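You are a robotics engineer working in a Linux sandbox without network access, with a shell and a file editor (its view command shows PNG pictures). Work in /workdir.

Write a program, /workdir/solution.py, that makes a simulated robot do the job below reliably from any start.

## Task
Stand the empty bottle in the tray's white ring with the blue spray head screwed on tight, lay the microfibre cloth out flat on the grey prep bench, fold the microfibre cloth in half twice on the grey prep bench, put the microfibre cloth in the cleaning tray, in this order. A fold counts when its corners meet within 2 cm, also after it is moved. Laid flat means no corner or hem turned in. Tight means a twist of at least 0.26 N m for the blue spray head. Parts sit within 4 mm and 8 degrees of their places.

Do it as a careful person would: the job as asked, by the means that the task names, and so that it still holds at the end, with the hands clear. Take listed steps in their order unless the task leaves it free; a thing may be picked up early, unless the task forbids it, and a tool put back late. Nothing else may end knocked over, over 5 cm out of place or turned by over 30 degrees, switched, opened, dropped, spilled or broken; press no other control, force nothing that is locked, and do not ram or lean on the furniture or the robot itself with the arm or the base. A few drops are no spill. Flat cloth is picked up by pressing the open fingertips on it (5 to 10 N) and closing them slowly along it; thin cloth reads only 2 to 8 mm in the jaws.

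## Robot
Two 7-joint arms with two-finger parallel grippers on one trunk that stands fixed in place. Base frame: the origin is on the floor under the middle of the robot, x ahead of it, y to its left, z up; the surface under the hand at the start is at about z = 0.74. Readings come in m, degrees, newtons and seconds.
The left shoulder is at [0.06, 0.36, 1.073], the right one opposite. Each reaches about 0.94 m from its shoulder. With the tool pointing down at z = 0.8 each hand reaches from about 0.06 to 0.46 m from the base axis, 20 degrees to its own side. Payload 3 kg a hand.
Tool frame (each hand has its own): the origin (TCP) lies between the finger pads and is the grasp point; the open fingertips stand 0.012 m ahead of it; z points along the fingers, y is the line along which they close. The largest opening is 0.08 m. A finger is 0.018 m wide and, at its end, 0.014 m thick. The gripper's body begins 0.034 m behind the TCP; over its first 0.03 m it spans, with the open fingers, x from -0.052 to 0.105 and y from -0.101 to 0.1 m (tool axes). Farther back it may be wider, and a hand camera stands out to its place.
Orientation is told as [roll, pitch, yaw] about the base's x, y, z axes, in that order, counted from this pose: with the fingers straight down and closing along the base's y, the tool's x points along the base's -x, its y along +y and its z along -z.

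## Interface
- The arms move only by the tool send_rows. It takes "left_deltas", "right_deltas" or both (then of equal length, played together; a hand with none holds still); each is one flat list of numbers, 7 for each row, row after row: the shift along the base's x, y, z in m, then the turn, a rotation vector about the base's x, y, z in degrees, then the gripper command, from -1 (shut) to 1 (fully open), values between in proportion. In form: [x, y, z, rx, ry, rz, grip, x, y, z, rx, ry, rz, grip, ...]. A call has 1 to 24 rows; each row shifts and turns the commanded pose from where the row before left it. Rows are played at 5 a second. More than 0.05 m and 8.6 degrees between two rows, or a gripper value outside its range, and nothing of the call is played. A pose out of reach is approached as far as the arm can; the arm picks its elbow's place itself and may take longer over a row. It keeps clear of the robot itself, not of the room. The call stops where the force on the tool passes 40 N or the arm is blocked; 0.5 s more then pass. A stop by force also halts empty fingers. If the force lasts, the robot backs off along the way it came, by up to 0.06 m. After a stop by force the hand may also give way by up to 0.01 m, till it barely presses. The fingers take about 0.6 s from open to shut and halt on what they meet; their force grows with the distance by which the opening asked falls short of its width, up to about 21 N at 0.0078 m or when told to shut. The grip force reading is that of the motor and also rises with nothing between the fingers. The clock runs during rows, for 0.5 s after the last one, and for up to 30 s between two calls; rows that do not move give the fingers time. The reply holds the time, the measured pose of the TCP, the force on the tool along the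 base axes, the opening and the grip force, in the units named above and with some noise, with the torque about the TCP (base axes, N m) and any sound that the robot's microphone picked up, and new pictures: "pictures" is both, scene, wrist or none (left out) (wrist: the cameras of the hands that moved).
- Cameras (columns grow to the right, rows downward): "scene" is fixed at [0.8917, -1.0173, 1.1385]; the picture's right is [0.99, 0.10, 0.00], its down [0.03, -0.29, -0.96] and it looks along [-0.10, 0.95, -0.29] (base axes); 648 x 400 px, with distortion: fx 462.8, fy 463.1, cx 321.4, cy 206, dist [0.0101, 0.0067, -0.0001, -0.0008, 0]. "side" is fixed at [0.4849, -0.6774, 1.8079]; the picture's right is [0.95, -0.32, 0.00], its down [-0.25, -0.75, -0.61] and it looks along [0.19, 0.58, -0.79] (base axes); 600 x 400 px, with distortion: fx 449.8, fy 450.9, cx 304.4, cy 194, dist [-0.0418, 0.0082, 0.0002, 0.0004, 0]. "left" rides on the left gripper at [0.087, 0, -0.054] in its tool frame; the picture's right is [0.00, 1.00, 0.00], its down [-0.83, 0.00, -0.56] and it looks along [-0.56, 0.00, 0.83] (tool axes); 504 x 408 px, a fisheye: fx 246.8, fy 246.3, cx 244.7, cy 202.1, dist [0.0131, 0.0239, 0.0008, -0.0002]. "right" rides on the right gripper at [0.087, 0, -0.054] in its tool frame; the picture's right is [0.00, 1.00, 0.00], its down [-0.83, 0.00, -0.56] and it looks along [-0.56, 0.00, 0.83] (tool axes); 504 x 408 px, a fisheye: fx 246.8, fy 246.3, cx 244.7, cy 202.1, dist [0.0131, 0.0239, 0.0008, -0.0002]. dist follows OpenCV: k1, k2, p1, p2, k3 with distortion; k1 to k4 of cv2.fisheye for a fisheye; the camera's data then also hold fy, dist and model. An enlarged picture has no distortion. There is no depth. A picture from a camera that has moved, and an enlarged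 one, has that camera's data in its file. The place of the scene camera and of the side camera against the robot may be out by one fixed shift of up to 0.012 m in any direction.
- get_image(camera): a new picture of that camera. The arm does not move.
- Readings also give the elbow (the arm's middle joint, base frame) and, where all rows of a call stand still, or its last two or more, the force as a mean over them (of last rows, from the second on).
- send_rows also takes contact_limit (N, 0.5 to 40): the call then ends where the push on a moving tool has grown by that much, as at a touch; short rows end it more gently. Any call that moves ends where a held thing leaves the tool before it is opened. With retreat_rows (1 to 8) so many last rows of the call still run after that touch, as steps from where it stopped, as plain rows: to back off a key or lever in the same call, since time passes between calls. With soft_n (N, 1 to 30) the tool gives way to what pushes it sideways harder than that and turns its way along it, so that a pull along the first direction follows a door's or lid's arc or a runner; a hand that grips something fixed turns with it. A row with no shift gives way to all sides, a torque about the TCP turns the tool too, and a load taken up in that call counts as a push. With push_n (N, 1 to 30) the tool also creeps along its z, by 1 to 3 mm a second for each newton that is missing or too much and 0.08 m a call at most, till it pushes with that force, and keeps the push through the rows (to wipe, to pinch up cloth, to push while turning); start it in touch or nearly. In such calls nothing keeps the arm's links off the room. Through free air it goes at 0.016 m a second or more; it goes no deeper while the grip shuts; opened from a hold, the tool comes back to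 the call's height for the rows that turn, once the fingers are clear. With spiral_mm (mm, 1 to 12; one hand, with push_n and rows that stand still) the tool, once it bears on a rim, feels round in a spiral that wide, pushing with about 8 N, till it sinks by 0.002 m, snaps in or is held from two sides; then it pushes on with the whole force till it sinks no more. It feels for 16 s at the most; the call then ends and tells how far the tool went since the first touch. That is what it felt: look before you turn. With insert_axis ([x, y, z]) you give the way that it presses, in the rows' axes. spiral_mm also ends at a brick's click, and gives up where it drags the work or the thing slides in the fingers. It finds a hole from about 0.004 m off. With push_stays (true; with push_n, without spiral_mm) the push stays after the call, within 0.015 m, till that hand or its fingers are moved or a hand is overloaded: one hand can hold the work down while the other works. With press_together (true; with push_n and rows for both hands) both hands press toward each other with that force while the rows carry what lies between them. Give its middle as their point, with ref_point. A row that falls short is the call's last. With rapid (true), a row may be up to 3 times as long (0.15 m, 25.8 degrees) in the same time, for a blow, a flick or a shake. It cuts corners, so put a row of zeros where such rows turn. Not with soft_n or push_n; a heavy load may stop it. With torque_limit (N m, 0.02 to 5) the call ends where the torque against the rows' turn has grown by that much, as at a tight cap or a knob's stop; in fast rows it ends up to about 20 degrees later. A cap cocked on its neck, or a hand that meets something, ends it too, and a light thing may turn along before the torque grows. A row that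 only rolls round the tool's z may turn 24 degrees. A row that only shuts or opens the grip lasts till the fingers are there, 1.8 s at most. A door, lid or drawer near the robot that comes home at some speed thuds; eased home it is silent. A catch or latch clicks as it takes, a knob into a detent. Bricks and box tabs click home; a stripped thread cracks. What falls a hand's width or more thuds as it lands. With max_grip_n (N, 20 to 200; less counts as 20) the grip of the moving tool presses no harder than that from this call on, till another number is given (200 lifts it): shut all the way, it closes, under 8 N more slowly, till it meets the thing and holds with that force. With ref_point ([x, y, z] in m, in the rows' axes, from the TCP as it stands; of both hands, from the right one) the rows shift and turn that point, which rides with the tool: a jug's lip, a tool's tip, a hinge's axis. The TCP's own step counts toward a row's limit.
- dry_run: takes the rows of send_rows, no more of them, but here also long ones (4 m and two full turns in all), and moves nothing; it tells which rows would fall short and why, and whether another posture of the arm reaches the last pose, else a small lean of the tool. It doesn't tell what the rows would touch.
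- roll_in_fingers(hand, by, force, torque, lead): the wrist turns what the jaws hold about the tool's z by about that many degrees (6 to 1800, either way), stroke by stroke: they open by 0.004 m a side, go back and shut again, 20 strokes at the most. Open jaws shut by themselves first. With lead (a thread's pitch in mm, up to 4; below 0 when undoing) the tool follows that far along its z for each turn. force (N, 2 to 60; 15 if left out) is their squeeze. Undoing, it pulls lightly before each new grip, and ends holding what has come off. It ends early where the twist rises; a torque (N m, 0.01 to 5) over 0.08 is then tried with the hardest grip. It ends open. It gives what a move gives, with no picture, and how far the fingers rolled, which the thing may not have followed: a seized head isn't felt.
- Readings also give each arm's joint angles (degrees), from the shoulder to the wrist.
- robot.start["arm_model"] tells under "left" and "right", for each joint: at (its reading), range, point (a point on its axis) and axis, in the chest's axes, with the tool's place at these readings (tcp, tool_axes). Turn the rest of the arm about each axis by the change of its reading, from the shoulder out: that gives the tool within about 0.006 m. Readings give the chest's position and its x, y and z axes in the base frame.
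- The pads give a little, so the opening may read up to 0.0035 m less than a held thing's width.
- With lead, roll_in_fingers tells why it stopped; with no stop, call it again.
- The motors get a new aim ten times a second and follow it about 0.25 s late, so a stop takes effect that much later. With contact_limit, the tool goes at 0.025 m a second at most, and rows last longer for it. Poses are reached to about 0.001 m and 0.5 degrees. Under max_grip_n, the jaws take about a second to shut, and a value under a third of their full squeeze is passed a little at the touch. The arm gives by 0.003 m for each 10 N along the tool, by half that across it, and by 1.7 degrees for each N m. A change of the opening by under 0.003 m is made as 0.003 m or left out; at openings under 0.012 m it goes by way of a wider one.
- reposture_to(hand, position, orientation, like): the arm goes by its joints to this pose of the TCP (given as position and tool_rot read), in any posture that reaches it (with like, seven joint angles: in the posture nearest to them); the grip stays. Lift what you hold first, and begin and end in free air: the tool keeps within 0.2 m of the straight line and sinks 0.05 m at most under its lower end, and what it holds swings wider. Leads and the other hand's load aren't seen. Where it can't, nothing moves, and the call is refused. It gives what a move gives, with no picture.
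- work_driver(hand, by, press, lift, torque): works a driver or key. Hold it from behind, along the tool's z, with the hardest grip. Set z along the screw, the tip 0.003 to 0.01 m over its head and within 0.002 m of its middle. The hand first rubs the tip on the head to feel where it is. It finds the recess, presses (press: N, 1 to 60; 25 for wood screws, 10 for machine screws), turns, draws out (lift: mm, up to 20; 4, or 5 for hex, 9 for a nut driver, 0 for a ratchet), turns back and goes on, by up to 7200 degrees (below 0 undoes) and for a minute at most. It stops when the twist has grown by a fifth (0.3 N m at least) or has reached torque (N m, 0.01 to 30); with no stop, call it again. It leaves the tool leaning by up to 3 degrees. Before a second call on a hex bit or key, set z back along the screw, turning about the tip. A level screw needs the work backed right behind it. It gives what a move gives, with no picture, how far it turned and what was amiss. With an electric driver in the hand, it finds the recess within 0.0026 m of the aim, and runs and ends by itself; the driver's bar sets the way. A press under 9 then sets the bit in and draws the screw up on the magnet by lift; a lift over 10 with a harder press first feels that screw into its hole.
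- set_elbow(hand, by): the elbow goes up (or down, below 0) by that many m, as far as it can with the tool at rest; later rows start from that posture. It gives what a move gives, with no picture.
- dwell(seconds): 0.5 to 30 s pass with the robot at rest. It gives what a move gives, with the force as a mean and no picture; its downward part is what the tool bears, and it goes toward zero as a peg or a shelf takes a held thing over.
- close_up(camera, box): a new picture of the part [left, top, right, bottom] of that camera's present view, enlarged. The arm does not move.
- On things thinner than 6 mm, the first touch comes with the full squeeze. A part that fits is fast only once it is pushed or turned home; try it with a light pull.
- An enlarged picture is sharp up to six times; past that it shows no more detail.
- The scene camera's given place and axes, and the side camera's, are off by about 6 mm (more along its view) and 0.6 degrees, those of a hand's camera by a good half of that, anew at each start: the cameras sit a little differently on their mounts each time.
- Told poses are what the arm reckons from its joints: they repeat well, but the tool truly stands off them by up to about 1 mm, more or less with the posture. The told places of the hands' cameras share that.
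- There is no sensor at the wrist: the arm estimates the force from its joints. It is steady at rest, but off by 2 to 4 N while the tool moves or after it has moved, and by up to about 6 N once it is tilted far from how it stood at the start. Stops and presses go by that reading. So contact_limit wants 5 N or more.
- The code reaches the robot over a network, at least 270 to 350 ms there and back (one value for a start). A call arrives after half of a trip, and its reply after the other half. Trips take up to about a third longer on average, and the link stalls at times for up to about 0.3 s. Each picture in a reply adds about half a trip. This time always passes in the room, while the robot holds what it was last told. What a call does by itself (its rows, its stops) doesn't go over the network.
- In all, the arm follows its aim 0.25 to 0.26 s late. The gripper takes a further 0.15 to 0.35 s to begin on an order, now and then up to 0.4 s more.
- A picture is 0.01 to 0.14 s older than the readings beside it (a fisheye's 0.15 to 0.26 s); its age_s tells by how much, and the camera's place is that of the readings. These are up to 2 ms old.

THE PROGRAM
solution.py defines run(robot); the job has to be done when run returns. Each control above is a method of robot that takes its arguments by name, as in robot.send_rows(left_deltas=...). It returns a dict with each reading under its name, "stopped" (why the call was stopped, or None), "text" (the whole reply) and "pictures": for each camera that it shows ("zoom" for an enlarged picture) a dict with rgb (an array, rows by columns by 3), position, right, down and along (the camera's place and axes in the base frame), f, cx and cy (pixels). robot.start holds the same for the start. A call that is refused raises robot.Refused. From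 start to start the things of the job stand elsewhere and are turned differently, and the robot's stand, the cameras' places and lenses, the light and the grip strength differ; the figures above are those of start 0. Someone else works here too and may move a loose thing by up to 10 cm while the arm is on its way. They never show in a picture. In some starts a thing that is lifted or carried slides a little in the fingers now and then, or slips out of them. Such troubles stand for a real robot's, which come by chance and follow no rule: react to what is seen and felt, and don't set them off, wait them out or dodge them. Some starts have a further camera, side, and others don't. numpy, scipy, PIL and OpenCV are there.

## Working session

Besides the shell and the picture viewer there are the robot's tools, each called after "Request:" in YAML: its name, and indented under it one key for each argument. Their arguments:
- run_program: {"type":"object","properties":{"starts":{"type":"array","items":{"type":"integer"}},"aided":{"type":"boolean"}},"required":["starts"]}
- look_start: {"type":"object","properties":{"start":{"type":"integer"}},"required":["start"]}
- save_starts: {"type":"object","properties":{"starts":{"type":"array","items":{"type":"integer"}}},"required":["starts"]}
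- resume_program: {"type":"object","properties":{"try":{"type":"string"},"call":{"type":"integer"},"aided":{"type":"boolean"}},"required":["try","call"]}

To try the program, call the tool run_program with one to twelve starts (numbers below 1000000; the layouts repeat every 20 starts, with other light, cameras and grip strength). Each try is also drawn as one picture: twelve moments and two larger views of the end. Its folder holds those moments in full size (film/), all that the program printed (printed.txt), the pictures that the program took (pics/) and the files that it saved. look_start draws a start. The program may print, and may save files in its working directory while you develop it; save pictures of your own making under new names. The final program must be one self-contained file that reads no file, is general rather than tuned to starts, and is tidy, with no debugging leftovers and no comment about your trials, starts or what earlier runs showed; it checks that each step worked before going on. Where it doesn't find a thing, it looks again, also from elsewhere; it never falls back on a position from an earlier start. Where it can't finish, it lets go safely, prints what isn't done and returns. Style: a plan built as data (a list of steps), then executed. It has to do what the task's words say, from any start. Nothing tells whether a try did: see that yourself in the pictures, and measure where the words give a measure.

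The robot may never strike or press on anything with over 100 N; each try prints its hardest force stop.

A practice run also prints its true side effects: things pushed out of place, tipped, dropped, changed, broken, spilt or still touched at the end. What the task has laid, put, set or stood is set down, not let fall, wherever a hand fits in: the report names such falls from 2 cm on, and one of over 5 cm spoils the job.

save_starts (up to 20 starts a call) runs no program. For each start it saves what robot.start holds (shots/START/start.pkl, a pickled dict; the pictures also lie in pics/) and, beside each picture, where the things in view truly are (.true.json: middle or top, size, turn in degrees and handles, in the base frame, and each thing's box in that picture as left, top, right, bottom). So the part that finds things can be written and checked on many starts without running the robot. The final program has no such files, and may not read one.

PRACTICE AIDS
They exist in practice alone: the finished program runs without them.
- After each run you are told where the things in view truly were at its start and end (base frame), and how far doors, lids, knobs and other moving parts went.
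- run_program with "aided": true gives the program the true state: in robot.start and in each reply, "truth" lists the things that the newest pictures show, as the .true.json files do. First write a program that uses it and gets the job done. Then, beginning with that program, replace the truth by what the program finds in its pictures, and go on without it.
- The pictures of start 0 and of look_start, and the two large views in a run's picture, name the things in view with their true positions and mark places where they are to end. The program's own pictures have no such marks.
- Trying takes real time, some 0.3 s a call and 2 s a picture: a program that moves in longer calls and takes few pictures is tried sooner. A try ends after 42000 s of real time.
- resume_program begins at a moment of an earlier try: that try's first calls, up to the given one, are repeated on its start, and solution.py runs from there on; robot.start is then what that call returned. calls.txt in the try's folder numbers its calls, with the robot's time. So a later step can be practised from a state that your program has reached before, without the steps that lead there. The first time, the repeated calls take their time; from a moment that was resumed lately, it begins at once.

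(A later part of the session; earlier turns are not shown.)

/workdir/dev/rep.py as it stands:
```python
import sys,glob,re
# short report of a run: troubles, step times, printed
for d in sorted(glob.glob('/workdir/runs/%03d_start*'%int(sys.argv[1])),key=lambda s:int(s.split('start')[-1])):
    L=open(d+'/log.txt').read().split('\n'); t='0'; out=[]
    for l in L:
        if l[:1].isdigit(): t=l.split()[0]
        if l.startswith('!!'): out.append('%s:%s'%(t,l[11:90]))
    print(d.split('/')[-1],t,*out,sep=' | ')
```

Request:
run_program:
  starts: [132,133,134,135,136,137,138,139,140,141,142,143]
  aided: true

```text
start 132: the program ran to its end; ended at 526 s after 230 calls; force stops 0; side effects: none; picture: runs/031_start132/film.png
truly, at the start (base frame, m): empty spray bottle middle [0.569, 0.06, 0.822], turned -91.0 degrees; blue spray head middle [0.586, -0.066, 0.844], turned -111.0 degrees; microfibre cloth middle [0.379, -0.143, 0.761], its own corners [[0.336, -0.037, 0.747], [0.357, -0.18, 0.742], [0.337, -0.129, 0.804], [0.458, -0.043, 0.742]], 30% lying open; grey prep bench top [0.615, 0.2, 0.74], turned -90.0 degrees; kit tray top [0.393, 0.51, 0.744], turned -90.0 degrees; new spray trigger middle [0.593, -0.049, 0.902], turned to -0.0 degrees (shut 0.0, open 22.0); steel stand middle [0.584, -0.072, 0.816], turned -111.0 degrees
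truly, at the end (base frame, m): empty spray bottle middle [0.532, 0.55, 0.826], turned -41.0 degrees; blue spray head middle [0.538, 0.55, 0.86], turned -180.0 degrees; microfibre cloth middle [0.59, 0.196, 0.747], its own corners [[0.578, 0.067, 0.754], [0.681, 0.075, 0.742], [0.681, 0.325, 0.744], [0.577, 0.319, 0.749]], 52% lying open; grey prep bench top [0.615, 0.2, 0.74], turned -90.0 degrees; kit tray top [0.393, 0.51, 0.744], turned -90.0 degrees; steel stand middle [0.584, -0.072, 0.816], turned -111.0 degrees; new spray trigger middle [0.557, 0.55, 0.918], turned to -0.0 degrees (shut 0.0, open 22.0)
truly, parts that move: new spray trigger turns from 0 (shut) to 22 (open) degrees: -0 at the start, -0 to -0 on the way, -0 at the end
Could not lay the cloth out flat: the cloth lies where a hand cannot take it
Could not lay the cloth out flat: the cloth lies where a hand cannot take it
Could not lay the cloth out flat: the cloth lies where a hand cannot take it
flat t487 open 1.0
fold1 [103 104] 104.0
time cap

start 133: the program ran to its end; ended at 526 s after 231 calls; force stops 1, the hardest at 59 N; side effects: none; picture: runs/031_start133/film.png
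truly, at the start (base frame, m): empty spray bottle middle [0.588, -0.02, 0.822], turned -98.0 degrees; blue spray head middle [0.588, -0.13, 0.844], turned -63.0 degrees; microfibre cloth middle [0.429, -0.243, 0.761], its own corners [[0.386, -0.137, 0.747], [0.407, -0.28, 0.742], [0.387, -0.229, 0.804], [0.508, -0.143, 0.742]], 30% lying open; grey prep bench top [0.665, 0.1, 0.74], turned -90.0 degrees; kit tray top [0.443, 0.41, 0.744], turned -90.0 degrees; new spray trigger middle [0.579, -0.113, 0.902], turned to -0.0 degrees (shut 0.0, open 22.0); steel stand middle [0.591, -0.136, 0.816], turned -63.0 degrees; cleaning tray middle [0.475, 0.41, 0.753], turned -90.0 degrees
truly, at the end (base frame, m): empty spray bottle middle [0.583, 0.45, 0.826], turned 6.0 degrees; blue spray head middle [0.589, 0.45, 0.86], turned -180.0 degrees; microfibre cloth middle [0.53, 0.13, 0.742], its own corners [[0.37, 0.268, 0.745], [0.703, 0.247, 0.748], [0.694, -0.004, 0.745], [0.358, 0.013, 0.754]], 100% lying open; grey prep bench top [0.665, 0.1, 0.74], turned -90.0 degrees; kit tray top [0.443, 0.41, 0.744], turned -90.0 degrees; steel stand middle [0.591, -0.136, 0.816], turned -63.0 degrees; new spray trigger middle [0.609, 0.45, 0.918], turned to -0.0 degrees (shut 0.0, open 22.0); cleaning tray middle [0.475, 0.41, 0.753], turned -90.0 degrees
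truly, parts that move: new spray trigger turns from 0 (shut) to 22 (open) degrees: -0 at the start, -0 to -0 on the way, -0 at the end
Could not set the spray head on the bottle: stopped in row 5 (right hand): the held thing left the tool; the commanded pose is now the measured one
Could not lay the cloth out flat: stopped in row 7 (right hand): the force on the tool passed its limit at 59 N (the readings are from after the stop) (hand on the other arm); the commanded pose is now the measured one
flat t525 open 1.0
time cap

start 134: the program ran to its end; ended at 521 s after 228 calls; force stops 0; side effects: none; picture: runs/031_start134/film.png
truly, at the start (base frame, m): empty spray bottle middle [0.549, 0.023, 0.822], turned -85.0 degrees; blue spray head middle [0.577, -0.067, 0.844], turned -94.0 degrees; microfibre cloth middle [0.379, -0.193, 0.761], its own corners [[0.336, -0.087, 0.747], [0.357, -0.23, 0.742], [0.337, -0.179, 0.804], [0.458, -0.093, 0.742]], 30% lying open; grey prep bench top [0.615, 0.15, 0.74], turned -90.0 degrees; kit tray top [0.393, 0.46, 0.744], turned -90.0 degrees; new spray trigger middle [0.578, -0.048, 0.902], turned to -0.0 degrees (shut 0.0, open 22.0); steel stand middle [0.577, -0.073, 0.816], turned -94.0 degrees; cleaning tray middle [0.425, 0.46, 0.753], turned -90.0 degrees
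truly, at the end (base frame, m): empty spray bottle middle [0.533, 0.5, 0.826], turned -44.0 degrees; blue spray head middle [0.539, 0.5, 0.86], turned -180.0 degrees; microfibre cloth middle [0.54, 0.181, 0.742], its own corners [[0.706, 0.051, 0.744], [0.374, 0.06, 0.744], [0.376, 0.315, 0.745], [0.705, 0.302, 0.756]], 100% lying open; grey prep bench top [0.615, 0.15, 0.74], turned -90.0 degrees; kit tray top [0.393, 0.46, 0.744], turned -90.0 degrees; steel stand middle [0.577, -0.073, 0.816], turned -94.0 degrees; cleaning tray middle [0.425, 0.46, 0.753], turned -90.0 degrees
truly, parts that move: new spray trigger turns from 0 (shut) to 22 (open) degrees: -0 at the start, -0 to -0 on the way, -0 at the end
Could not lay the cloth out flat: the cloth lies where a hand cannot take it
Could not lay the cloth out flat: the cloth lies where a hand cannot take it
Could not lay the cloth out flat: the cloth lies where a hand cannot take it
time cap

start 135: the program ran to its end; ended at 356 s after 178 calls; force stops 0; side effects: none; picture: runs/031_start135/film.png
truly, at the start (base frame, m): empty spray bottle middle [0.637, -0.012, 0.822], turned -104.0 degrees; blue spray head middle [0.589, -0.13, 0.844], turned -95.0 degrees; microfibre cloth middle [0.429, -0.243, 0.761], its own corners [[0.386, -0.137, 0.747], [0.407, -0.28, 0.742], [0.387, -0.229, 0.804], [0.508, -0.143, 0.742]], 30% lying open; grey prep bench top [0.665, 0.1, 0.74], turned -90.0 degrees; kit tray top [0.443, 0.41, 0.744], turned -90.0 degrees; new spray trigger middle [0.591, -0.111, 0.902], turned to -0.0 degrees (shut 0.0, open 22.0); steel stand middle [0.588, -0.136, 0.816], turned -95.0 degrees
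truly, at the end (base frame, m): empty spray bottle middle [0.585, 0.448, 0.826], turned -3.0 degrees; blue spray head middle [0.591, 0.448, 0.86], turned 180.0 degrees; microfibre cloth middle [0.392, 0.053, 0.745], its own corners [[0.344, -0.157, 0.763], [0.515, 0.11, 0.742], [0.332, 0.263, 0.754], [0.524, 0.01, 0.747]], 60% lying open; grey prep bench top [0.665, 0.1, 0.74], turned -90.0 degrees; kit tray top [0.444, 0.409, 0.744], turned -90.0 degrees; steel stand middle [0.588, -0.136, 0.816], turned -95.0 degrees
truly, parts that move: new spray trigger turns from 0 (shut) to 22 (open) degrees: -0 at the start, -0 to -0 on the way, -0 at the end
Could not lay the cloth out flat: a pose is out of reach
Could not lay the cloth out flat: a pose is out of reach
Could not lay the cloth out flat: a pose is out of reach
Could not lay the cloth out flat: a pose is out of reach
Could not lay the cloth out flat: a pose is out of reach
Could not lay the cloth out flat: a pose is out of reach
Not done: lay the cloth out flat; fold the cloth in half; fold the cloth in half again; put the cloth in the tray; take the hands clear

start 136: the program ran to its end; ended at 521 s after 223 calls; force stops 0; side effects: none; picture: runs/031_start136/film.png
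truly, at the start (base frame, m): empty spray bottle middle [0.569, 0.05, 0.822], turned -80.0 degrees; blue spray head middle [0.574, -0.064, 0.844], turned -71.0 degrees; microfibre cloth middle [0.379, -0.143, 0.761], its own corners [[0.336, -0.037, 0.747], [0.357, -0.18, 0.742], [0.337, -0.129, 0.804], [0.458, -0.043, 0.742]], 30% lying open; grey prep bench top [0.615, 0.2, 0.74], turned -90.0 degrees; kit tray top [0.393, 0.51, 0.744], turned -90.0 degrees; new spray trigger middle [0.568, -0.046, 0.902], turned to -0.0 degrees (shut 0.0, open 22.0); steel stand middle [0.576, -0.07, 0.816], turned -71.0 degrees
truly, at the end (base frame, m): empty spray bottle middle [0.532, 0.55, 0.826], turned 7.0 degrees; blue spray head middle [0.538, 0.55, 0.86], turned 180.0 degrees; microfibre cloth middle [0.358, -0.223, 0.75], its own corners [[0.363, -0.098, 0.749], [0.348, -0.091, 0.743], [0.457, -0.2, 0.742], [0.476, -0.258, 0.753]], 38% lying open; grey prep bench top [0.615, 0.2, 0.74], turned -90.0 degrees; kit tray top [0.393, 0.51, 0.744], turned -90.0 degrees; new spray trigger middle [0.557, 0.55, 0.918], turned to -0.0 degrees (shut 0.0, open 22.0); steel stand middle [0.576, -0.07, 0.816], turned -71.0 degrees; cleaning tray middle [0.425, 0.51, 0.753], turned -90.0 degrees
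truly, parts that move: new spray trigger turns from 0 (shut) to 22 (open) degrees: -0 at the start, -0 to -0 on the way, -0 at the end
flat t325 open 1.0
fold1 [0 5] 8.0
fold_again t390 xy 10 3d 21
Could not put the cloth in the tray: a hand would strike the stand or the bottle
time cap

start 137: the program ran to its end; ended at 521 s after 244 calls; force stops 0; side effects: none; picture: runs/031_start137/film.png
truly, at the start (base frame, m): empty spray bottle middle [0.569, -0.005, 0.822], turned -88.0 degrees; blue spray head middle [0.542, -0.154, 0.844], turned -108.0 degrees; microfibre cloth middle [0.379, -0.243, 0.761], its own corners [[0.336, -0.137, 0.747], [0.357, -0.28, 0.742], [0.337, -0.229, 0.804], [0.458, -0.143, 0.742]], 30% lying open; grey prep bench top [0.615, 0.1, 0.74], turned -90.0 degrees; kit tray top [0.393, 0.41, 0.744], turned -90.0 degrees; new spray trigger middle [0.548, -0.136, 0.902], turned to -0.0 degrees (shut 0.0, open 22.0); steel stand middle [0.54, -0.16, 0.816], turned -108.0 degrees
truly, at the end (base frame, m): empty spray bottle middle [0.538, 0.402, 0.826], turned -74.0 degrees; blue spray head middle [0.544, 0.402, 0.86], turned 177.0 degrees; microfibre cloth middle [0.402, 0.392, 0.756], its own corners [[0.48, 0.342, 0.746], [0.475, 0.329, 0.747], [0.394, 0.329, 0.753], [0.489, 0.348, 0.76]], 26% lying open; grey prep bench top [0.615, 0.1, 0.74], turned -90.0 degrees; kit tray top [0.398, 0.365, 0.744], turned -91.0 degrees; new spray trigger middle [0.563, 0.401, 0.918], turned to -0.0 degrees (shut 0.0, open 22.0); cleaning tray middle [0.43, 0.364, 0.753], turned -91.0 degrees
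truly, parts that move: new spray trigger turns from 0 (shut) to 22 (open) degrees: -0 at the start, -0 to -0 on the way, -0 at the end
flat t269 open 1.0
fold1 [ 53 105] 105.0
fold_again t327 xy 98 3d 98
Could not put the cloth in the tray: the cloth does not come to lie within the tray
Could not lay the cloth out flat: a pose is out of reach
Could not lay the cloth out flat: a pose is out of reach
Could not lay the cloth out flat: a pose is out of reach
Could not lay the cloth out flat: a pose is out of reach
Could not lay the cloth out flat: a pose is out of reach
time cap

start 138: the program ran to its end; ended at 407 s after 192 calls; force stops 0; side effects: none; picture: runs/031_start138/film.png
truly, at the start (base frame, m): empty spray bottle middle [0.56, 0.034, 0.822], turned -100.0 degrees; blue spray head middle [0.544, -0.109, 0.844], turned -82.0 degrees; microfibre cloth middle [0.379, -0.193, 0.761], its own corners [[0.336, -0.087, 0.747], [0.357, -0.23, 0.742], [0.337, -0.179, 0.804], [0.458, -0.093, 0.742]], 30% lying open; grey prep bench top [0.615, 0.15, 0.74], turned -90.0 degrees; kit tray top [0.393, 0.46, 0.744], turned -90.0 degrees; new spray trigger middle [0.542, -0.09, 0.902], turned to -0.0 degrees (shut 0.0, open 22.0); steel stand middle [0.545, -0.115, 0.816], turned -82.0 degrees; cleaning tray middle [0.425, 0.46, 0.753], turned -90.0 degrees
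truly, at the end (base frame, m): empty spray bottle middle [0.53, 0.499, 0.826], turned -2.0 degrees; blue spray head middle [0.536, 0.499, 0.86], turned 180.0 degrees; microfibre cloth middle [0.402, 0.479, 0.754], its own corners [[0.479, 0.409, 0.746], [0.48, 0.41, 0.749], [0.478, 0.413, 0.757], [0.467, 0.435, 0.765]], 27% lying open; grey prep bench top [0.615, 0.15, 0.74], turned -90.0 degrees; kit tray top [0.391, 0.459, 0.744], turned -90.0 degrees; new spray trigger middle [0.555, 0.499, 0.918], turned to -0.0 degrees (shut 0.0, open 22.0); cleaning tray middle [0.423, 0.459, 0.753], turned -90.0 degrees; steel stand middle [0.545, -0.115, 0.816], turned -82.0 degrees
truly, parts that move: new spray trigger turns from 0 (shut) to 22 (open) degrees: -0 at the start, -0 to -0 on the way, -0 at the end
flat t278 open 1.0
fold1 [ 9 12] 14.0
fold_again t367 xy 20 3d 25
stow_cloth t403 xy 28 3d 34
Done.

start 139: the program ran to its end; ended at 424 s after 200 calls; force stops 0; side effects: none; picture: runs/031_start139/film.png
truly, at the start (base frame, m): empty spray bottle middle [0.592, 0.143, 0.822], turned -110.0 degrees; blue spray head middle [0.574, 0.029, 0.844], turned -121.0 degrees; microfibre cloth middle [0.429, -0.093, 0.761], its own corners [[0.386, 0.013, 0.747], [0.407, -0.13, 0.742], [0.387, -0.079, 0.804], [0.508, 0.007, 0.742]], 30% lying open; grey prep bench top [0.665, 0.25, 0.74], turned -90.0 degrees; kit tray top [0.443, 0.56, 0.744], turned -90.0 degrees; new spray trigger middle [0.584, 0.045, 0.902], turned to -0.0 degrees (shut 0.0, open 22.0); steel stand middle [0.571, 0.024, 0.816], turned -121.0 degrees; cleaning tray middle [0.475, 0.56, 0.753], turned -90.0 degrees
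truly, at the end (base frame, m): empty spray bottle middle [0.584, 0.599, 0.826], turned -80.0 degrees; blue spray head middle [0.59, 0.599, 0.86], turned -180.0 degrees; microfibre cloth middle [0.452, 0.586, 0.754], its own corners [[0.522, 0.527, 0.746], [0.52, 0.511, 0.747], [0.517, 0.509, 0.757], [0.527, 0.53, 0.753]], 27% lying open; grey prep bench top [0.665, 0.25, 0.74], turned -90.0 degrees; kit tray top [0.443, 0.56, 0.744], turned -90.0 degrees; new spray trigger middle [0.609, 0.599, 0.918], turned to -0.0 degrees (shut 0.0, open 22.0); cleaning tray middle [0.475, 0.56, 0.753], turned -90.0 degrees
truly, parts that move: new spray trigger turns from 0 (shut) to 22 (open) degrees: -0 at the start, -0 to -0 on the way, -0 at the end
flat t278 open 1.0
fold1 [15 26] 26.0
fold_again t382 xy 37 3d 39
stow_cloth t419 xy 23 3d 23
Done.

start 140: the program ran to its end; ended at 379 s after 181 calls; force stops 0; side effects: none; picture: runs/031_start140/film.png
truly, at the start (base frame, m): empty spray bottle middle [0.653, -0.015, 0.822], turned -89.0 degrees; blue spray head middle [0.617, -0.111, 0.844], turned -78.0 degrees; microfibre cloth middle [0.479, -0.193, 0.761], its own corners [[0.436, -0.087, 0.747], [0.457, -0.23, 0.742], [0.437, -0.179, 0.804], [0.558, -0.093, 0.742]], 30% lying open; grey prep bench top [0.715, 0.15, 0.74], turned -90.0 degrees; kit tray top [0.493, 0.46, 0.744], turned -90.0 degrees; new spray trigger middle [0.613, -0.093, 0.902], turned to -0.0 degrees (shut 0.0, open 22.0); steel stand middle [0.618, -0.117, 0.816], turned -78.0 degrees; cleaning tray middle [0.525, 0.46, 0.753], turned -90.0 degrees
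truly, at the end (base frame, m): empty spray bottle middle [0.632, 0.5, 0.826], turned -21.0 degrees; blue spray head middle [0.638, 0.5, 0.86], turned -180.0 degrees; microfibre cloth middle [0.498, 0.47, 0.754], its own corners [[0.58, 0.41, 0.746], [0.576, 0.397, 0.748], [0.583, 0.418, 0.758], [0.565, 0.421, 0.76]], 27% lying open; grey prep bench top [0.715, 0.15, 0.74], turned -90.0 degrees; kit tray top [0.493, 0.46, 0.744], turned -90.0 degrees; new spray trigger middle [0.657, 0.5, 0.918], turned to -0.0 degrees (shut 0.0, open 22.0); cleaning tray middle [0.525, 0.46, 0.753], turned -90.0 degrees; steel stand middle [0.618, -0.117, 0.816], turned -78.0 degrees
truly, parts that move: new spray trigger turns from 0 (shut) to 22 (open) degrees: -0 at the start, -0 to -0 on the way, -0 at the end
flat t281 open 1.0
fold1 [11 18] 19.0
fold_again t341 xy 19 3d 21
stow_cloth t375 xy 26 3d 28
Done.

start 141: the program ran to its end; ended at 524 s after 243 calls; force stops 0; side effects: kit cloth is still touched; picture: runs/031_start141/film.png
truly, at the start (base frame, m): empty spray bottle middle [0.632, -0.006, 0.822], turned -94.0 degrees; blue spray head middle [0.667, -0.09, 0.844], turned -60.0 degrees; microfibre cloth middle [0.479, -0.193, 0.761], its own corners [[0.436, -0.087, 0.747], [0.457, -0.23, 0.742], [0.437, -0.179, 0.804], [0.558, -0.093, 0.742]], 30% lying open; grey prep bench top [0.715, 0.15, 0.74], turned -90.0 degrees; kit tray top [0.493, 0.46, 0.744], turned -90.0 degrees; new spray trigger middle [0.657, -0.073, 0.902], turned to -0.0 degrees (shut 0.0, open 22.0); steel stand middle [0.67, -0.095, 0.816], turned -60.0 degrees
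truly, at the end (base frame, m): empty spray bottle middle [0.632, 0.498, 0.826], turned 13.0 degrees; blue spray head middle [0.638, 0.498, 0.86], turned -180.0 degrees; microfibre cloth middle [0.437, -0.17, 0.745], its own corners [[0.275, -0.226, 0.69], [0.457, 0.034, 0.75], [0.467, -0.062, 0.754], [0.44, -0.355, 0.77]], 78% lying open; grey prep bench top [0.715, 0.15, 0.74], turned -90.0 degrees; kit tray top [0.492, 0.459, 0.744], turned -90.0 degrees; steel stand middle [0.67, -0.095, 0.816], turned -60.0 degrees; rim block box middle [0.735, -0.19, 0.5], turned -90.0 degrees
truly, parts that move: new spray trigger turns from 0 (shut) to 22 (open) degrees: -0 at the start, -0 to -0 on the way, -0 at the end
flat t265 open 1.0
fold1 [10 17] 18.0
Could not fold the cloth in half again: the cloth does not come between the fingers
Could not lay the cloth out flat: stopped in row 4 (right hand): the held thing left the tool; the commanded pose is now the measured one
Could not lay the cloth out flat: the cloth lies where a hand cannot take it
time cap

start 142: the program ran to its end; ended at 465 s after 199 calls; force stops 0; side effects: none; picture: runs/031_start142/film.png
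truly, at the start (base frame, m): empty spray bottle middle [0.721, 0.084, 0.822], turned -57.0 degrees; blue spray head middle [0.739, -0.025, 0.844], turned -77.0 degrees; microfibre cloth middle [0.529, -0.143, 0.761], its own corners [[0.486, -0.037, 0.747], [0.507, -0.18, 0.742], [0.487, -0.129, 0.804], [0.608, -0.043, 0.742]], 30% lying open; grey prep bench top [0.765, 0.2, 0.74], turned -90.0 degrees; kit tray top [0.543, 0.51, 0.744], turned -90.0 degrees; new spray trigger middle [0.734, -0.007, 0.902], turned to -0.0 degrees (shut 0.0, open 22.0); steel stand middle [0.74, -0.031, 0.816], turned -77.0 degrees
truly, at the end (base frame, m): empty spray bottle middle [0.683, 0.549, 0.826], turned 30.0 degrees; blue spray head middle [0.678, 0.549, 0.86], turned 0.0 degrees; microfibre cloth middle [0.547, 0.521, 0.754], its own corners [[0.626, 0.465, 0.746], [0.625, 0.458, 0.749], [0.62, 0.44, 0.756], [0.614, 0.456, 0.762]], 27% lying open; grey prep bench top [0.765, 0.2, 0.74], turned -90.0 degrees; kit tray top [0.543, 0.51, 0.744], turned -90.0 degrees; new spray trigger middle [0.658, 0.549, 0.918], turned to -0.0 degrees (shut 0.0, open 22.0); cleaning tray middle [0.575, 0.51, 0.753], turned -90.0 degrees
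truly, parts that move: new spray trigger turns from 0 (shut) to 22 (open) degrees: -0 at the start, -0 to -0 on the way, -0 at the end
flat t356 open 1.0
fold1 [11 19] 19.0
fold_again t427 xy 32 3d 33
stow_cloth t461 xy 25 3d 27
Done.

start 143: the program ran to its end; ended at 521 s after 213 calls; force stops 0; side effects: none; picture: runs/031_start143/film.png
truly, at the start (base frame, m): empty spray bottle middle [0.663, 0.08, 0.822], turned -126.0 degrees; blue spray head middle [0.656, -0.028, 0.844], turned -110.0 degrees; microfibre cloth middle [0.479, -0.143, 0.761], its own corners [[0.436, -0.037, 0.747], [0.457, -0.18, 0.742], [0.437, -0.129, 0.804], [0.558, -0.043, 0.742]], 30% lying open; grey prep bench top [0.715, 0.2, 0.74], turned -90.0 degrees; kit tray top [0.493, 0.51, 0.744], turned -90.0 degrees; new spray trigger middle [0.662, -0.01, 0.902], turned to -0.0 degrees (shut 0.0, open 22.0); steel stand middle [0.654, -0.033, 0.816], turned -110.0 degrees
truly, at the end (base frame, m): empty spray bottle middle [0.63, 0.551, 0.826], turned -30.0 degrees; blue spray head middle [0.636, 0.551, 0.86], turned -180.0 degrees; microfibre cloth middle [0.378, 0.149, 0.745], its own corners [[0.352, -0.067, 0.748], [0.523, 0.217, 0.742], [0.306, 0.352, 0.741], [0.482, 0.107, 0.75]], 62% lying open; grey prep bench top [0.715, 0.2, 0.74], turned -90.0 degrees; kit tray top [0.491, 0.51, 0.744], turned -90.0 degrees; steel stand middle [0.654, -0.033, 0.816], turned -110.0 degrees
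truly, parts that move: new spray trigger turns from 0 (shut) to 22 (open) degrees: -0 at the start, -0 to -0 on the way, -0 at the end
Could not lay the cloth out flat: the cloth is not where it was
Could not lay the cloth out flat: the cloth lies where a hand cannot take it
Could not lay the cloth out flat: the cloth lies where a hand cannot take it
time cap
```

```bash
cd /workdir && python dev/rep.py 31; grep -H '^##' runs/031_start*/log.txt | sed 's/runs.031_start//; s/.log.txt:##//'
```

```text
031_start132 | 523 | 236:'the cloth lies where a hand cannot take it') | 316:'the cloth lies where a hand cannot take it') | 382:'the cloth lies where a hand cannot take it')
031_start133 | 525 | 76:'stopped in row 5 (right hand): the held thing left the tool; the commanded pos | 402:'stopped in row 7 (right hand): the force on the tool passed its limit at 59 N 
031_start134 | 521 | 243:'the cloth lies where a hand cannot take it') | 323:'the cloth lies where a hand cannot take it') | 389:'the cloth lies where a hand cannot take it')
031_start135 | 356 | 315:'a pose is out of reach') | 328:'a pose is out of reach') | 335:'a pose is out of reach') | 341:'a pose is out of reach') | 347:'a pose is out of reach') | 354:'a pose is out of reach')
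031_start136 | 521 | 417:'a hand would strike the stand or the bottle')
031_start137 | 521 | 406:'the cloth does not come to lie within the tray') | 426:'a pose is out of reach') | 446:'a pose is out of reach') | 465:'a pose is out of reach') | 486:'a pose is out of reach') | 506:'a pose is out of reach')
031_start138 | 407
031_start139 | 423
031_start140 | 379
031_start141 | 524 | 363:'the cloth does not come between the fingers') | 422:'stopped in row 4 (right hand): the held thing left the tool; the commanded pos | 480:'the cloth lies where a hand cannot take it')
031_start142 | 465
031_start143 | 521 | 269:'the cloth is not where it was') | 352:'the cloth lies where a hand cannot take it') | 515:'the cloth lies where a hand cannot take it')
132 flat t487 1.0 shift 0.004 stow 0.8
132 f1 t522 (-103 -8 14 2) (-104 -6 9 4) top26 d168 b270 tray(425 510) y-90
133 flat t525 1.0 shift 0.008 stow 0.82
136 flat t325 1.0 shift 0.004 stow 0.82
136 f1 t362 (0 0 10 2) (2 -5 11 6) top21 d168 b267 tray(425 510) y-90
136 f2 t383 z2 (-1 -1 10) (-5 -3 25) (-2 7 23) xy 10 3d 23 top33 d174 b137 tray(425 510) y-90
136 f2 patted t390 z2 (-1 -1 8) (-4 -3 23) (-1 7 21) xy 10 3d 21 top33 d174 b137 tray(425 510) y-90
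136 tray t417 z6 (3 5 11) (-2 4 28) (9 22 23) xy 23 3d 29 top40 d187 b142 tray(425 510) y-90
136 tray FAILED t417 z6 (3 5 11) (-2 4 28) (9 22 23) xy 23 3d 29 top40 d187 b142 tray(425 510) y-90
137 flat t269 1.0 shift 0.008 stow 0.84
137 f1 t299 (-51 -14 38 7) (-102 -23 16 2) top38 d163 b281 tray(425 410) y-90
137 f2 t321 z2 (-4 -14 4) (-85 -15 7) (11 -4 16) xy 96 3d 96 top35 d183 b138 tray(425 410) y-90
137 f2 patted t327 z2 (-4 -14 4) (-86 -15 7) (12 -3 15) xy 98 3d 98 top35 d183 b138 tray(425 410) y-90
137 tray FAILED t406 z6 (-5 -13 7) (-86 -10 13) (9 6 20) xy 96 3d 97 top39 d188 b148 tray(430 364) y-91
138 flat t278 1.0 shift 0.004 stow 0.8
138 f1 t308 (1 -9 6 3) (6 -10 9 2) top27 d168 b269 tray(423 459) y-90
138 f2 t360 z2 (0 -8 5) (-4 -6 15) (-10 10 32) xy 20 3d 33 top36 d169 b139 tray(423 459) y-90
138 f2 patted t367 z2 (1 -8 5) (-3 -6 14) (-6 11 20) xy 20 3d 25 top36 d169 b139 tray(423 459) y-90
138 tray t395 z6 (1 1 9) (-1 4 18) (-12 27 31) xy 29 3d 39 top40 d177 b152 tray(423 459) y-90
138 tray patted t403 z6 (1 1 9) (-1 4 17) (-11 26 25) xy 28 3d 34 top39 d177 b152 tray(423 459) y-90
139 flat t278 1.0 shift 0.008 stow 0.82
139 f1 t309 (-2 -15 2 2) (21 -15 2 6) top21 d170 b271 tray(475 560) y-90
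139 f2 t375 z2 (-5 -15 2) (-9 -19 17) (17 2 6) xy 33 3d 35 top47 d189 b147 tray(475 560) y-90
139 f2 patted t382 z2 (-5 -15 2) (-9 -19 14) (20 4 2) xy 37 3d 39 top46 d189 b147 tray(475 560) y-90
139 tray t411 z6 (-1 -16 7) (-4 -17 17) (5 3 13) xy 22 3d 22 top41 d186 b148 tray(475 560) y-90
139 tray patted t419 z6 (-1 -16 7) (-4 -18 17) (5 3 13) xy 23 3d 23 top41 d186 b148 tray(475 560) y-90
140 flat t281 1.0 shift 0.004 stow 0.84
140 f1 t307 (-1 -11 4 2) (13 -13 2 5) top24 d172 b267 tray(525 460) y-90
140 f2 t334 z2 (-1 -11 5) (10 5 15) (-6 8 17) xy 19 3d 23 top45 d177 b139 tray(525 460) y-90
140 f2 patted t341 z2 (-1 -11 5) (10 5 14) (-7 7 16) xy 19 3d 21 top44 d177 b139 tray(525 460) y-90
140 tray t367 z6 (-4 -12 8) (3 8 19) (-15 11 20) xy 25 3d 28 top46 d181 b148 tray(525 460) y-90
140 tray patted t375 z6 (-4 -13 8) (3 8 18) (-15 11 20) xy 26 3d 28 top46 d181 b148 tray(525 460) y-90
141 flat t265 1.0 shift 0.008 stow 0.8
141 f1 t308 (2 -10 4 2) (12 -12 7 2) top26 d171 b268 tray(524 459) y-90
141 f2 FAILED t363 z2 (3 -9 5) (-8 -18 21) (-25 241 27) xy 259 3d 259 top36 d169 b258 tray(524 459) y-90
142 flat t356 1.0 shift 0.004 stow 0.82
142 f1 t397 (-2 -11 4 2) (16 -10 4 2) top25 d170 b269 tray(575 510) y-90
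142 f2 t419 z2 (-1 -10 4) (-3 -32 12) (-13 -20 19) xy 32 3d 33 top44 d175 b146 tray(575 510) y-90
142 f2 patted t427 z2 (0 -10 4) (-2 -32 10) (-12 -20 17) xy 32 3d 33 top44 d175 b146 tray(575 510) y-90
142 tray t453 z6 (-1 -7 9) (-4 -25 17) (-11 -10 23) xy 25 3d 27 top48 d179 b150 tray(575 510) y-90
142 tray patted t461 z6 (-1 -7 9) (-4 -25 16) (-11 -10 22) xy 25 3d 27 top48 d179 b150 tray(575 510) y-90
```

```bash
cd /workdir && sed -n '/== lay the cloth/,$p' runs/031_start132/log.txt | cut -c1-230 | head -60
```

```text
== lay the cloth out flat
176 search/go L(420 360 1150) y0 w80.0 R(480 -100 1150) y0 w79.6 (336 -37 7) (357 -180 2) (337 -129 64) (458 -43 2) 0.3 top79
176 PIC 045_search scene
176 PIC 046_search right
176 PIC 047_search left
176 PIC 048_search side
182 travel_alone/go L(429 610 1080) y-30 w80.0 R(381 -65 1023) y89 w79.6 (336 -37 7) (357 -180 2) (337 -129 64) (458 -43 2) 0.3 top79
182 PIC 049_see_cloth right
   > see_cloth d168 b229 s0.29 gaps(68 76 29 7) corners (336 -40) (284 -108) (488 -103) (368 -259)
186 travel_alone/go L(429 610 1080) y-30 w80.0 R(338 -52 870) y3 w79.6 (336 -37 7) (357 -180 2) (337 -129 64) (458 -43 2) 0.3 top79
186 PIC 050_see_tip right
   > see_tip (338 -39)
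189 pinch_cloth/close_on_cloth L(429 610 1080) y-30 w80.0 R(340 -52 758) y3 w43.7 (336 -37 7) (357 -180 2) (339 -127 51) (458 -43 2) 0.3 top77
198 pinch_cloth/close_on_cloth L(429 610 1080) y-30 w80.0 R(339 -52 755) y3 w2.4 (343 -52 17) (357 -179 2) (342 -120 43) (460 -45 2) 0.3 top77
202 find_diagonal/trail_from_right_hand L(430 609 1080) y-30 w80.0 R(379 247 1189) y0 w2.4 (384 247 451) (401 280 148) (368 166 41) (346 253 222) 0.18 top451
207 find_diagonal/trail_from_right_hand L(430 609 1080) y-30 w80.0 R(379 -332 774) y0 w2.4 (384 -332 36) (226 -63 12) (379 44 7) (314 -138 27) 0.58 top40
211 travel_alone/go L(472 -56 1023) y-20 w80.0 R(379 -332 774) y0 w2.4 (383 -332 36) (226 -63 12) (379 44 7) (315 -138 27) 0.58 top40
211 PIC 051_trail_from_right_hand left
214 travel_alone/go L(372 29 870) y-13 w80.0 R(379 -332 774) y0 w2.4 (384 -332 36) (226 -63 12) (379 44 7) (315 -138 27) 0.58 top40
214 PIC 052_see_tip left
   > see_tip (379 42)
218 pinch_cloth/close_on_cloth L(375 29 758) y-13 w43.9 R(379 -332 774) y0 w2.4 (384 -332 36) (226 -63 12) (379 44 7) (315 -138 27) 0.58 top40
221 pinch_cloth/close_on_cloth L(376 28 754) y-12 w2.5 R(379 -332 774) y0 w2.4 (383 -332 36) (225 -63 12) (376 28 4) (318 -136 18) 0.6 top39
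225 open_out/lay_doubled L(549 309 987) y0 w2.5 R(549 -72 989) y0 w2.4 (553 -72 251) (486 175 64) (549 310 237) (515 130 199) 0.4 top251
228 open_out/lay_doubled L(339 309 767) y0 w2.5 R(339 -72 768) y0 w2.4 (344 -72 31) (468 172 2) (336 310 17) (288 131 2) 0.43 top34
231 take_short_hem/release_cloth L(339 310 877) y0 w30.4 R(340 -72 768) y0 w2.4 (344 -72 31) (468 168 2) (341 326 10) (287 127 2) 0.43 top32
236 travel_alone/go L(506 51 1020) y-45 w80.0 R(339 -72 768) y0 w2.4 (344 -73 31) (468 168 2) (341 326 10) (287 126 2) 0.43 top32
236 PIC 053_take_short_hem left
!! Trouble('the cloth lies where a hand cannot take it')
238 let_go/lower_cloth L(506 51 1020) y-45 w80.0 R(339 -73 767) y0 w2.4 (343 -73 30) (468 168 2) (342 325 10) (287 126 2) 0.44 top32
242 let_go L(505 52 1016) y-45 w80.0 R(338 -73 998) y0 w50.3 (331 -97 7) (468 168 2) (341 325 10) (286 127 2) 0.44 top30
== lay the cloth out flat
245 travel_alone/go L(348 40 1020) y-90 w80.0 R(429 -360 1078) y29 w80.0 (331 -97 7) (468 168 2) (341 325 10) (286 127 2) 0.44 top30
245 PIC 054_see_cloth left
248 travel_alone/go L(432 75 1080) y-22 w80.0 R(429 -360 1078) y29 w80.0 (331 -97 7) (468 168 2) (341 325 10) (286 127 2) 0.44 top30
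248 PIC 055_see_cloth left
   > see_cloth d169 b419 s0.42 gaps(14 47 135 93) corners (319 318) (307 -71) (345 322) (340 -87)
253 travel_alone/go L(428 611 1077) y-30 w80.0 R(449 165 868) y95 w80.0 (331 -97 7) (468 168 2) (341 325 10) (286 127 2) 0.44 top30
253 PIC 056_see_tip right
   > see_tip (467 168)
256 pinch_cloth/close_on_cloth L(428 611 1077) y-30 w80.0 R(453 167 758) y95 w43.9 (331 -96 7) (469 165 2) (341 325 10) (286 126 2) 0.44 top30
260 pinch_cloth/close_on_cloth L(428 611 1077) y-30 w80.0 R(452 167 757) y95 w3.3 (332 -89 7) (452 164 3) (364 329 8) (303 135 2) 0.44 top29
265 find_diagonal/trail_from_right_hand L(428 611 1077) y-30 w80.0 R(380 247 1188) y179 w3.2 (465 304 150) (382 247 433) (329 220 224) (387 247 44) 0.15 top445
270 find_diagonal/trail_from_right_hand L(428 611 1077) y-30 w80.0 R(380 -333 773) y179 w3.2 (494 -53 3) (380 -332 18) (280 -133 2) (386 27 2) 0.51 top46
274 travel_alone/go L(472 -54 1020) y-20 w80.0 R(380 -332 772) y179 w3.2 (494 -53 3) (380 -332 18) (280 -133 2) (386 27 2) 0.51 top46
274 PIC 057_trail_from_right_hand left
279 travel_alone/go L(428 611 1077) y-30 w80.0 R(380 -332 772) y179 w3.2 (494 -53 3) (380 -332 18) (280 -133 2) (386 27 2) 0.5 top46
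284 find_diagonal/trail_from_right_hand L(428 611 1077) y-30 w80.0 R(380 248 1189) y179 w3.2 (442 286 145) (382 248 434) (355 174 236) (370 199 49) 0.16 top446
289 find_diagonal/trail_from_right_hand L(428 611 1077) y-30 w80.0 R(380 -332 773) y179 w3.2 (483 -50 6) (380 -332 18) (273 -136 2) (398 33 2) 0.52 top42
293 travel_alone/go L(472 -54 1020) y-20 w80.0 R(380 -332 773) y179 w3.2 (483 -50 6) (380 -332 19) (273 -136 2) (398 33 2) 0.51 top42
293 PIC 058_trail_from_right_hand left
297 travel_alone/go L(393 17 868) y-6 w80.0 R(380 -332 773) y179 w3.2 (483 -50 6) (380 -332 19) (273 -137 2) (398 33 2) 0.52 top42
297 PIC 059_see_tip left
   > see_tip (396 31)
300 pinch_cloth/close_on_cloth L(393 19 756) y-6 w43.9 R(380 -332 773) y179 w3.2 (483 -51 6) (380 -332 19) (273 -136 2) (398 32 3) 0.51 top42
303 pinch_cloth/close_on_cloth L(394 18 755) y-6 w3.2 R(380 -332 773) y179 w3.2 (483 -49 5) (380 -332 19) (272 -137 2) (398 17 8) 0.51 top46
307 open_out/lay_doubled L(550 309 987) y0 w3.2 R(550 -72 988) y179 w3.2 (597 181 71) (552 -72 234) (542 76 83) (554 309 241) 0.28 top246
310 open_out/lay_doubled L(339 310 768) y0 w3.2 R(340 -72 768) y179 w3.2 (493 197 3) (342 -72 13) (444 78 6) (341 310 21) 0.47 top40
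313 take_short_hem/release_cloth L(340 309 878) y0 w30.1 R(341 -72 768) y179 w3.2 (490 192 3) (342 -72 13) (448 71 5) (371 273 9) 0.53 top38
316 travel_alone/go L(507 52 1020) y-44 w80.0 R(340 -73 768) y179 w3.2 (490 192 3) (342 -72 14) (448 71 5) (371 273 9) 0.53 top38
```

```bash
cd /workdir && sed -n '/== fold the cloth in half/,$p' runs/031_start132/log.txt | cut -c1-230; sed -n '/== fold the cloth in half$/,/== fold the cloth in half again/p' runs/031_start137/log.txt | cut -c1-230;  sed -n '/== fold the cloth in half$/,/== fold the cloth in half again/p' runs/031_start139/log.txt | cut -c1-230; ls runs/031_start132/*.jpg | tail -32 | xargs -n1 basename | tr '\n' ' '
```

```text
== fold the cloth in half
494 travel_alone/go L(412 301 870) y-90 w80.0 R(411 107 869) y89 w80.0 (373 76 2) (709 80 2) (707 324 4) (374 330 2) 1.0 top11
494 PIC 074_see_tip left
   > see_tip (375 331)
494 PIC 075_see_tip right
   > see_tip (374 77)
498 pinch_cloth/close_on_cloth L(411 304 756) y-90 w49.9 R(410 104 756) y89 w49.9 (374 76 2) (709 80 2) (707 324 4) (373 330 2) 1.0 top11
507 pinch_cloth/close_on_cloth L(412 304 755) y-90 w3.3 R(411 105 755) y89 w4.0 (394 77 2) (677 74 2) (687 323 4) (384 329 2) 0.87 top26
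510 fold_once L(547 303 862) y-90 w3.3 R(547 103 861) y89 w4.0 (532 75 98) (678 74 2) (686 323 4) (531 327 83) 0.49 top123
510 PIC 076_see_tip left
   > see_tip (682 325)
510 PIC 077_see_tip right
   > see_tip (677 75)
513 fold_once L(614 297 765) y-91 w3.4 R(607 96 764) y89 w4.0 (590 68 9) (681 76 2) (684 323 4) (583 320 9) 0.49 top27
516 fold_once/release_cloth L(614 297 874) y-91 w25.3 R(607 96 873) y88 w25.0 (578 67 14) (681 75 2) (681 325 4) (577 319 9) 0.52 top26
523 travel_alone/go L(595 134 960) y-89 w80.0 R(429 -361 1076) y30 w80.0 (578 67 14) (681 75 2) (681 325 4) (577 319 9) 0.52 top26
523 PIC 078_see_cloth left
   > see_cloth d168 b270 s0.50 gaps(2 8 8 20) corners (516 328) (518 67) (677 324) (678 79)
## f1 t522 (-103 -8 14 2) (-104 -6 9 4) top26 d168 b270 tray(425 510) y-90
== fold the cloth in half again
== fold the cloth in half
274 travel_alone/go L(408 244 867) y-93 w79.5 R(395 49 869) y86 w79.8 (693 0 7) (360 20 10) (376 273 10) (708 246 2) 1.0 top11
274 PIC 056_see_tip left
   > see_tip (377 272)
274 PIC 057_see_tip right
   > see_tip (359 23)
278 pinch_cloth/close_on_cloth L(409 242 755) y-93 w49.6 R(394 48 756) y86 w49.6 (693 0 7) (359 21 9) (376 273 8) (708 246 2) 1.0 top9
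286 pinch_cloth/close_on_cloth L(410 241 756) y-93 w4.1 R(395 50 756) y86 w4.6 (671 2 7) (378 20 5) (394 272 2) (683 253 2) 0.88 top23
288 fold_once L(545 231 863) y-93 w4.1 R(531 38 862) y86 w4.3 (671 3 7) (514 9 106) (530 260 98) (682 254 2) 0.51 top129
288 PIC 058_see_tip left
   > see_tip (678 253)
288 PIC 059_see_tip right
   > see_tip (674 4)
292 fold_once L(609 217 767) y-91 w4.1 R(616 23 764) y89 w4.6 (674 4 7) (601 -7 12) (591 247 10) (681 254 2) 0.49 top33
295 fold_once/release_cloth L(608 218 874) y-91 w24.9 R(616 23 873) y89 w24.6 (673 3 7) (621 -8 38) (578 236 16) (681 254 2) 0.49 top38
299 travel_alone/go L(592 63 961) y-90 w80.0 R(429 -362 1076) y30 w80.0 (673 3 7) (621 -8 38) (578 236 16) (681 254 2) 0.49 top38
299 PIC 060_see_cloth left
   > see_cloth d163 b281 s0.49 gaps(10 19 8 28) corners (530 263) (511 4) (677 252) (669 5)
## f1 t299 (-51 -14 38 7) (-102 -23 16 2) top38 d163 b281 tray(425 410) y-90
== fold the cloth in half again
== fold the cloth in half
284 travel_alone/go L(406 383 870) y-88 w80.0 R(411 183 869) y91 w79.6 (710 153 4) (377 153 12) (372 406 11) (705 401 11) 1.0 top12
284 PIC 056_see_tip left
   > see_tip (371 404)
284 PIC 057_see_tip right
   > see_tip (376 156)
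287 pinch_cloth/close_on_cloth L(405 379 758) y-88 w50.1 R(410 183 757) y91 w49.5 (710 153 4) (377 153 12) (371 406 7) (705 401 11) 1.0 top12
297 pinch_cloth/close_on_cloth L(406 378 755) y-88 w8.7 R(411 185 756) y91 w7.9 (692 154 2) (396 153 3) (388 405 2) (685 406 11) 0.9 top23
299 fold_once L(542 377 862) y-88 w7.7 R(547 182 860) y91 w4.9 (691 153 2) (531 153 107) (526 404 98) (684 404 11) 0.53 top126
299 PIC 058_see_tip left
   > see_tip (687 402)
299 PIC 059_see_tip right
   > see_tip (692 155)
302 fold_once L(631 367 764) y-88 w7.8 R(634 171 765) y91 w4.9 (702 156 5) (621 140 14) (610 390 9) (681 401 11) 0.48 top30
305 fold_once/release_cloth L(631 368 873) y-88 w24.8 R(633 170 872) y91 w25.0 (700 152 2) (698 137 2) (696 389 2) (675 404 6) 0.51 top21
310 travel_alone/go L(606 210 960) y-89 w79.8 R(429 -362 1075) y30 w79.7 (700 152 2) (698 137 2) (696 389 2) (675 404 6) 0.51 top21
310 PIC 060_see_cloth left
   > see_cloth d170 b271 s0.51 gaps(11 11 16 7) corners (526 392) (539 135) (694 389) (696 141)
## f1 t309 (-2 -15 2 2) (21 -15 2 6) top21 d170 b271 tray(475 560) y-90
== fold the cloth in half again
047_search.jpg 048_search.jpg 049_see_cloth.jpg 050_see_tip.jpg 051_trail_from_right_hand.jpg 052_see_tip.jpg 053_take_short_hem.jpg 054_see_cloth.jpg 055_see_cloth.jpg 056_see_tip.jpg 057_trail_from_right_hand.jpg 058_trail_from_right_hand.jpg 059_see_tip.jpg 060_take_short_hem.jpg 061_see_cloth.jpg 062_see_tip.jpg 063_trail_from_right_hand.jpg 064_see_tip.jpg 065_take_short_hem.jpg 066_see_cloth.jpg 067_see_cloth.jpg 068_see_tip.jpg 069_trail_from_right_hand.jpg 070_see_tip.jpg 071_take_short_hem.jpg 072_see_tip.jpg 073_see_cloth.jpg 074_see_tip.jpg 075_see_tip.jpg 076_see_tip.jpg 077_see_tip.jpg 078_see_cloth.jpg 
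```

```bash
cd /workdir && grep -H '^##' runs/030_start*/log.txt | sed 's/runs.030_start//; s/.log.txt:##//' | cut -c1-130; ls runs | cut -d_ -f1 | uniq -c | tr '\n' ' '
```

```text
120 flat t295 1.0
120 f1 v1 (2 -3 10 2) (-1 -1 18 3) top25 d170 b270
120 f1 patted (2 -3 10 2) (-1 -1 18 3) top19 d170 b265
120 f2 v1 z2 (1 -4 5) (7 -5 16) (7 10 18) xy 15 3d 20 top39 d176 b136
120 f2 loop z2 (1 -5 5) (7 -5 16) (8 12 18) xy 18 3d 22 top38 d177 b136
120 f2 corn z2 (1 -5 5) (7 -5 14) (9 11 16) xy 17 3d 20 top38 d176 b135
123 flat t288 1.0
123 f1 v0 (12 -2 4 2) (1 0 6 3) top28 d169 b270
123 f1 patted (9 -2 2 2) (5 -2 6 3) top22 d171 b262
123 f2 v1 z2 (10 -4 2) (11 -5 16) (4 7 18) xy 13 3d 20 top45 d173 b136
123 f2 loop z2 (10 -4 2) (11 -4 16) (5 8 18) xy 13 3d 20 top44 d173 b136
123 f2 corn z2 (11 -4 2) (11 -5 15) (5 8 16) xy 13 3d 19 top44 d172 b137
123 flat t521 0.99
123 f1 v1 (-335 -7 9 6) (-333 0 2 5) top9 d336 b254
123 flat t545 0.99
123 f1 v2 (-335 -7 9 6) (-333 0 2 5) top9 d336 b255
124 flat t276 1.0
124 f1 v1 (0 -6 10 2) (7 -2 14 3) top27 d171 b271
124 f2 v2 z2 (1 -7 4) (3 -6 11) (0 6 15) xy 13 3d 17 top45 d173 b135
124 f2 loop z2 (1 -7 4) (3 -6 12) (0 7 15) xy 14 3d 17 top44 d173 b136
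124 f2 corn z2 (1 -7 5) (3 -5 11) (-1 8 14) xy 15 3d 17 top44 d173 b136
124 flat t517 1.0
124 f1 v2 (-334 -2 2 7) (-335 4 7 4) top11 d337 b256
124 flat t533 1.0
124 f1 v3 (11 1 4 5) (9 -1 3 3) top18 d171 b269
124 f2 v1 z3 (12 1 2) (14 1 18) (10 21 25) xy 23 3d 32 top46 d176 b141
124 f2 loop z2 (12 -1 2) (13 -2 17) (7 17 23) xy 19 3d 28 top44 d175 b136
124 f2 corn z2 (12 0 2) (12 -2 17) (6 13 16) xy 16 3d 20 top44 d174 b136
124 tray z5 (10 4 12) (9 0 31) (3 19 40) xy 19 3d 39 top57 d186 b139
126 flat t264 0.99
126 f1 v3 (-1 -5 6 2) (8 -8 5 4) top25 d169 b267
126 f2 v1 z2 (-1 -8 5) (7 -5 15) (-1 4 22) xy 12 3d 20 top42 d174 b134
126 f2 loop z2 (0 -7 5) (7 -4 15) (0 5 22) xy 11 3d 20 top41 d173 b134
126 f2 corn z2 (0 -7 5) (7 -5 13) (1 5 18) xy 12 3d 17 top41 d173 b134
126 flat t693 1.0
126 f1 v0 (-2 -6 5 2) (11 -8 7 2) top25 d170 b268
126 f1 patted (-2 -6 6 2) (17 -10 5 2) top21 d170 b263
126 f2 v2 z2 (-2 -3 5) (-7 -11 28) (-3 218 29) xy 229 3d 229 top41 d170 b242
126 flat t959 1.0
126 f1 v1 (3 2 12 2) (-1 -1 14 10) top21 d167 b268
126 f2 v0 z2 (3 6 4) (-2 -14 17) (-8 19 29) xy 33 3d 35 top42 d175 b145
126 f2 loop z2 (2 5 4) (-4 -21 15) (-4 11 26) xy 31 3d 33 top35 d169 b150
126 f2 corn z2 (3 5 4) (-3 -21 15) (-3 8 20) xy 28 3d 29 top34 d170 b151
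126 tray z6 (3 11 10) (-5 -11 22) (-1 22 25) xy 33 3d 33 top42 d178 b150
127 flat t293 1.0
127 f1 v0 (3 -5 4 2) (12 -10 2 7) top23 d169 b267
127 f2 v2 z2 (4 -5 4) (15 -4 16) (5 7 18) xy 15 3d 20 top40 d179 b139
127 f2 loop z2 (4 -5 4) (14 -4 16) (6 9 17) xy 14 3d 20 top40 d179 b139
127 f2 corn z2 (4 -5 4) (15 -5 14) (7 8 16) xy 15 3d 19 top41 d178 b139
127 flat t520 1.0
127 f1 v1 (-333 -5 11 4) (-332 1 2 2) top11 d335 b256
127 flat t542 1.0
127 f1 v2 (-333 -5 11 4) (-332 1 2 2) top11 d335 b256
128 flat t425 1.0
128 f1 v1 (-334 -7 2 3) (-333 2 2 13) top13 d336 b255
128 flat t446 1.0
128 f1 v2 (5 -5 10 2) (5 0 19 9) top21 d171 b267
128 f2 v1 z2 (7 -3 7) (1 0 15) (-8 24 24) xy 31 3d 35 top46 d174 b158
128 flat t758 1.0
128 f1 v3 (5 -1 9 2) (6 -4 9 2) top19 d170 b269
128 f1 patted (5 -1 8 2) (6 -4 9 2) top16 d170 b264
128 f2 v2 z2 (5 -2 8) (9 3 8) (6 15 20) xy 17 3d 24 top31 d175 b132
128 f2 loop z2 (5 -1 8) (9 4 8) (7 16 20) xy 17 3d 24 top30 d176 b132
128 f2 corn z2 (5 -2 7) (9 3 8) (6 15 18) xy 17 3d 22 top30 d175 b132
131 flat t269 1.0
131 f1 v0 (6 -2 2 2) (9 -7 4 6) top24 d170 b268
131 f1 patted (6 -1 2 2) (22 -8 2 6) top18 d171 b261
131 f2 v0 z2 (5 -1 3) (8 -2 18) (-5 13 18) xy 19 3d 22 top55 d173 b140
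131 f2 loop z2 (6 -2 3) (8 -3 18) (-2 15 17) xy 20 3d 23 top52 d173 b139
131 f2 corn z2 (6 -2 3) (8 -3 15) (-2 15 15) xy 20 3d 22 top51 d171 b139
131 flat t842 1.0
131 f1 v1 (-5 -3 10 2) (-2 2 14 4) top20 d167 b267
131 f2 v1 z2 (-3 -1 8) (-2 -4 12) (4 17 21) xy 21 3d 25 top44 d176 b135
131 f2 loop z2 (-4 -2 8) (-1 -4 12) (4 90 20) xy 94 3d 94 top56 d178 b136
131 f2 corn z2 (-4 -2 8) (-1 -3 11) (3 92 21) xy 95 3d 95 top56 d177 b134
131 tray z6 (-3 1 12) (0 0 16) (3 100 27) xy 100 3d 102 top59 d186 b142
      1 002       1 003       1 004       1 005       1 006       1 007       1 008       6 009       8 010       8 011      10 012       1 013       1 014       1 015       1 016       1 017       1 018       1 019       1 020       1 021       1 022       7 023       4 024       6 025       4 026       1 027       1 028       1 029      12 030      12 031 
```

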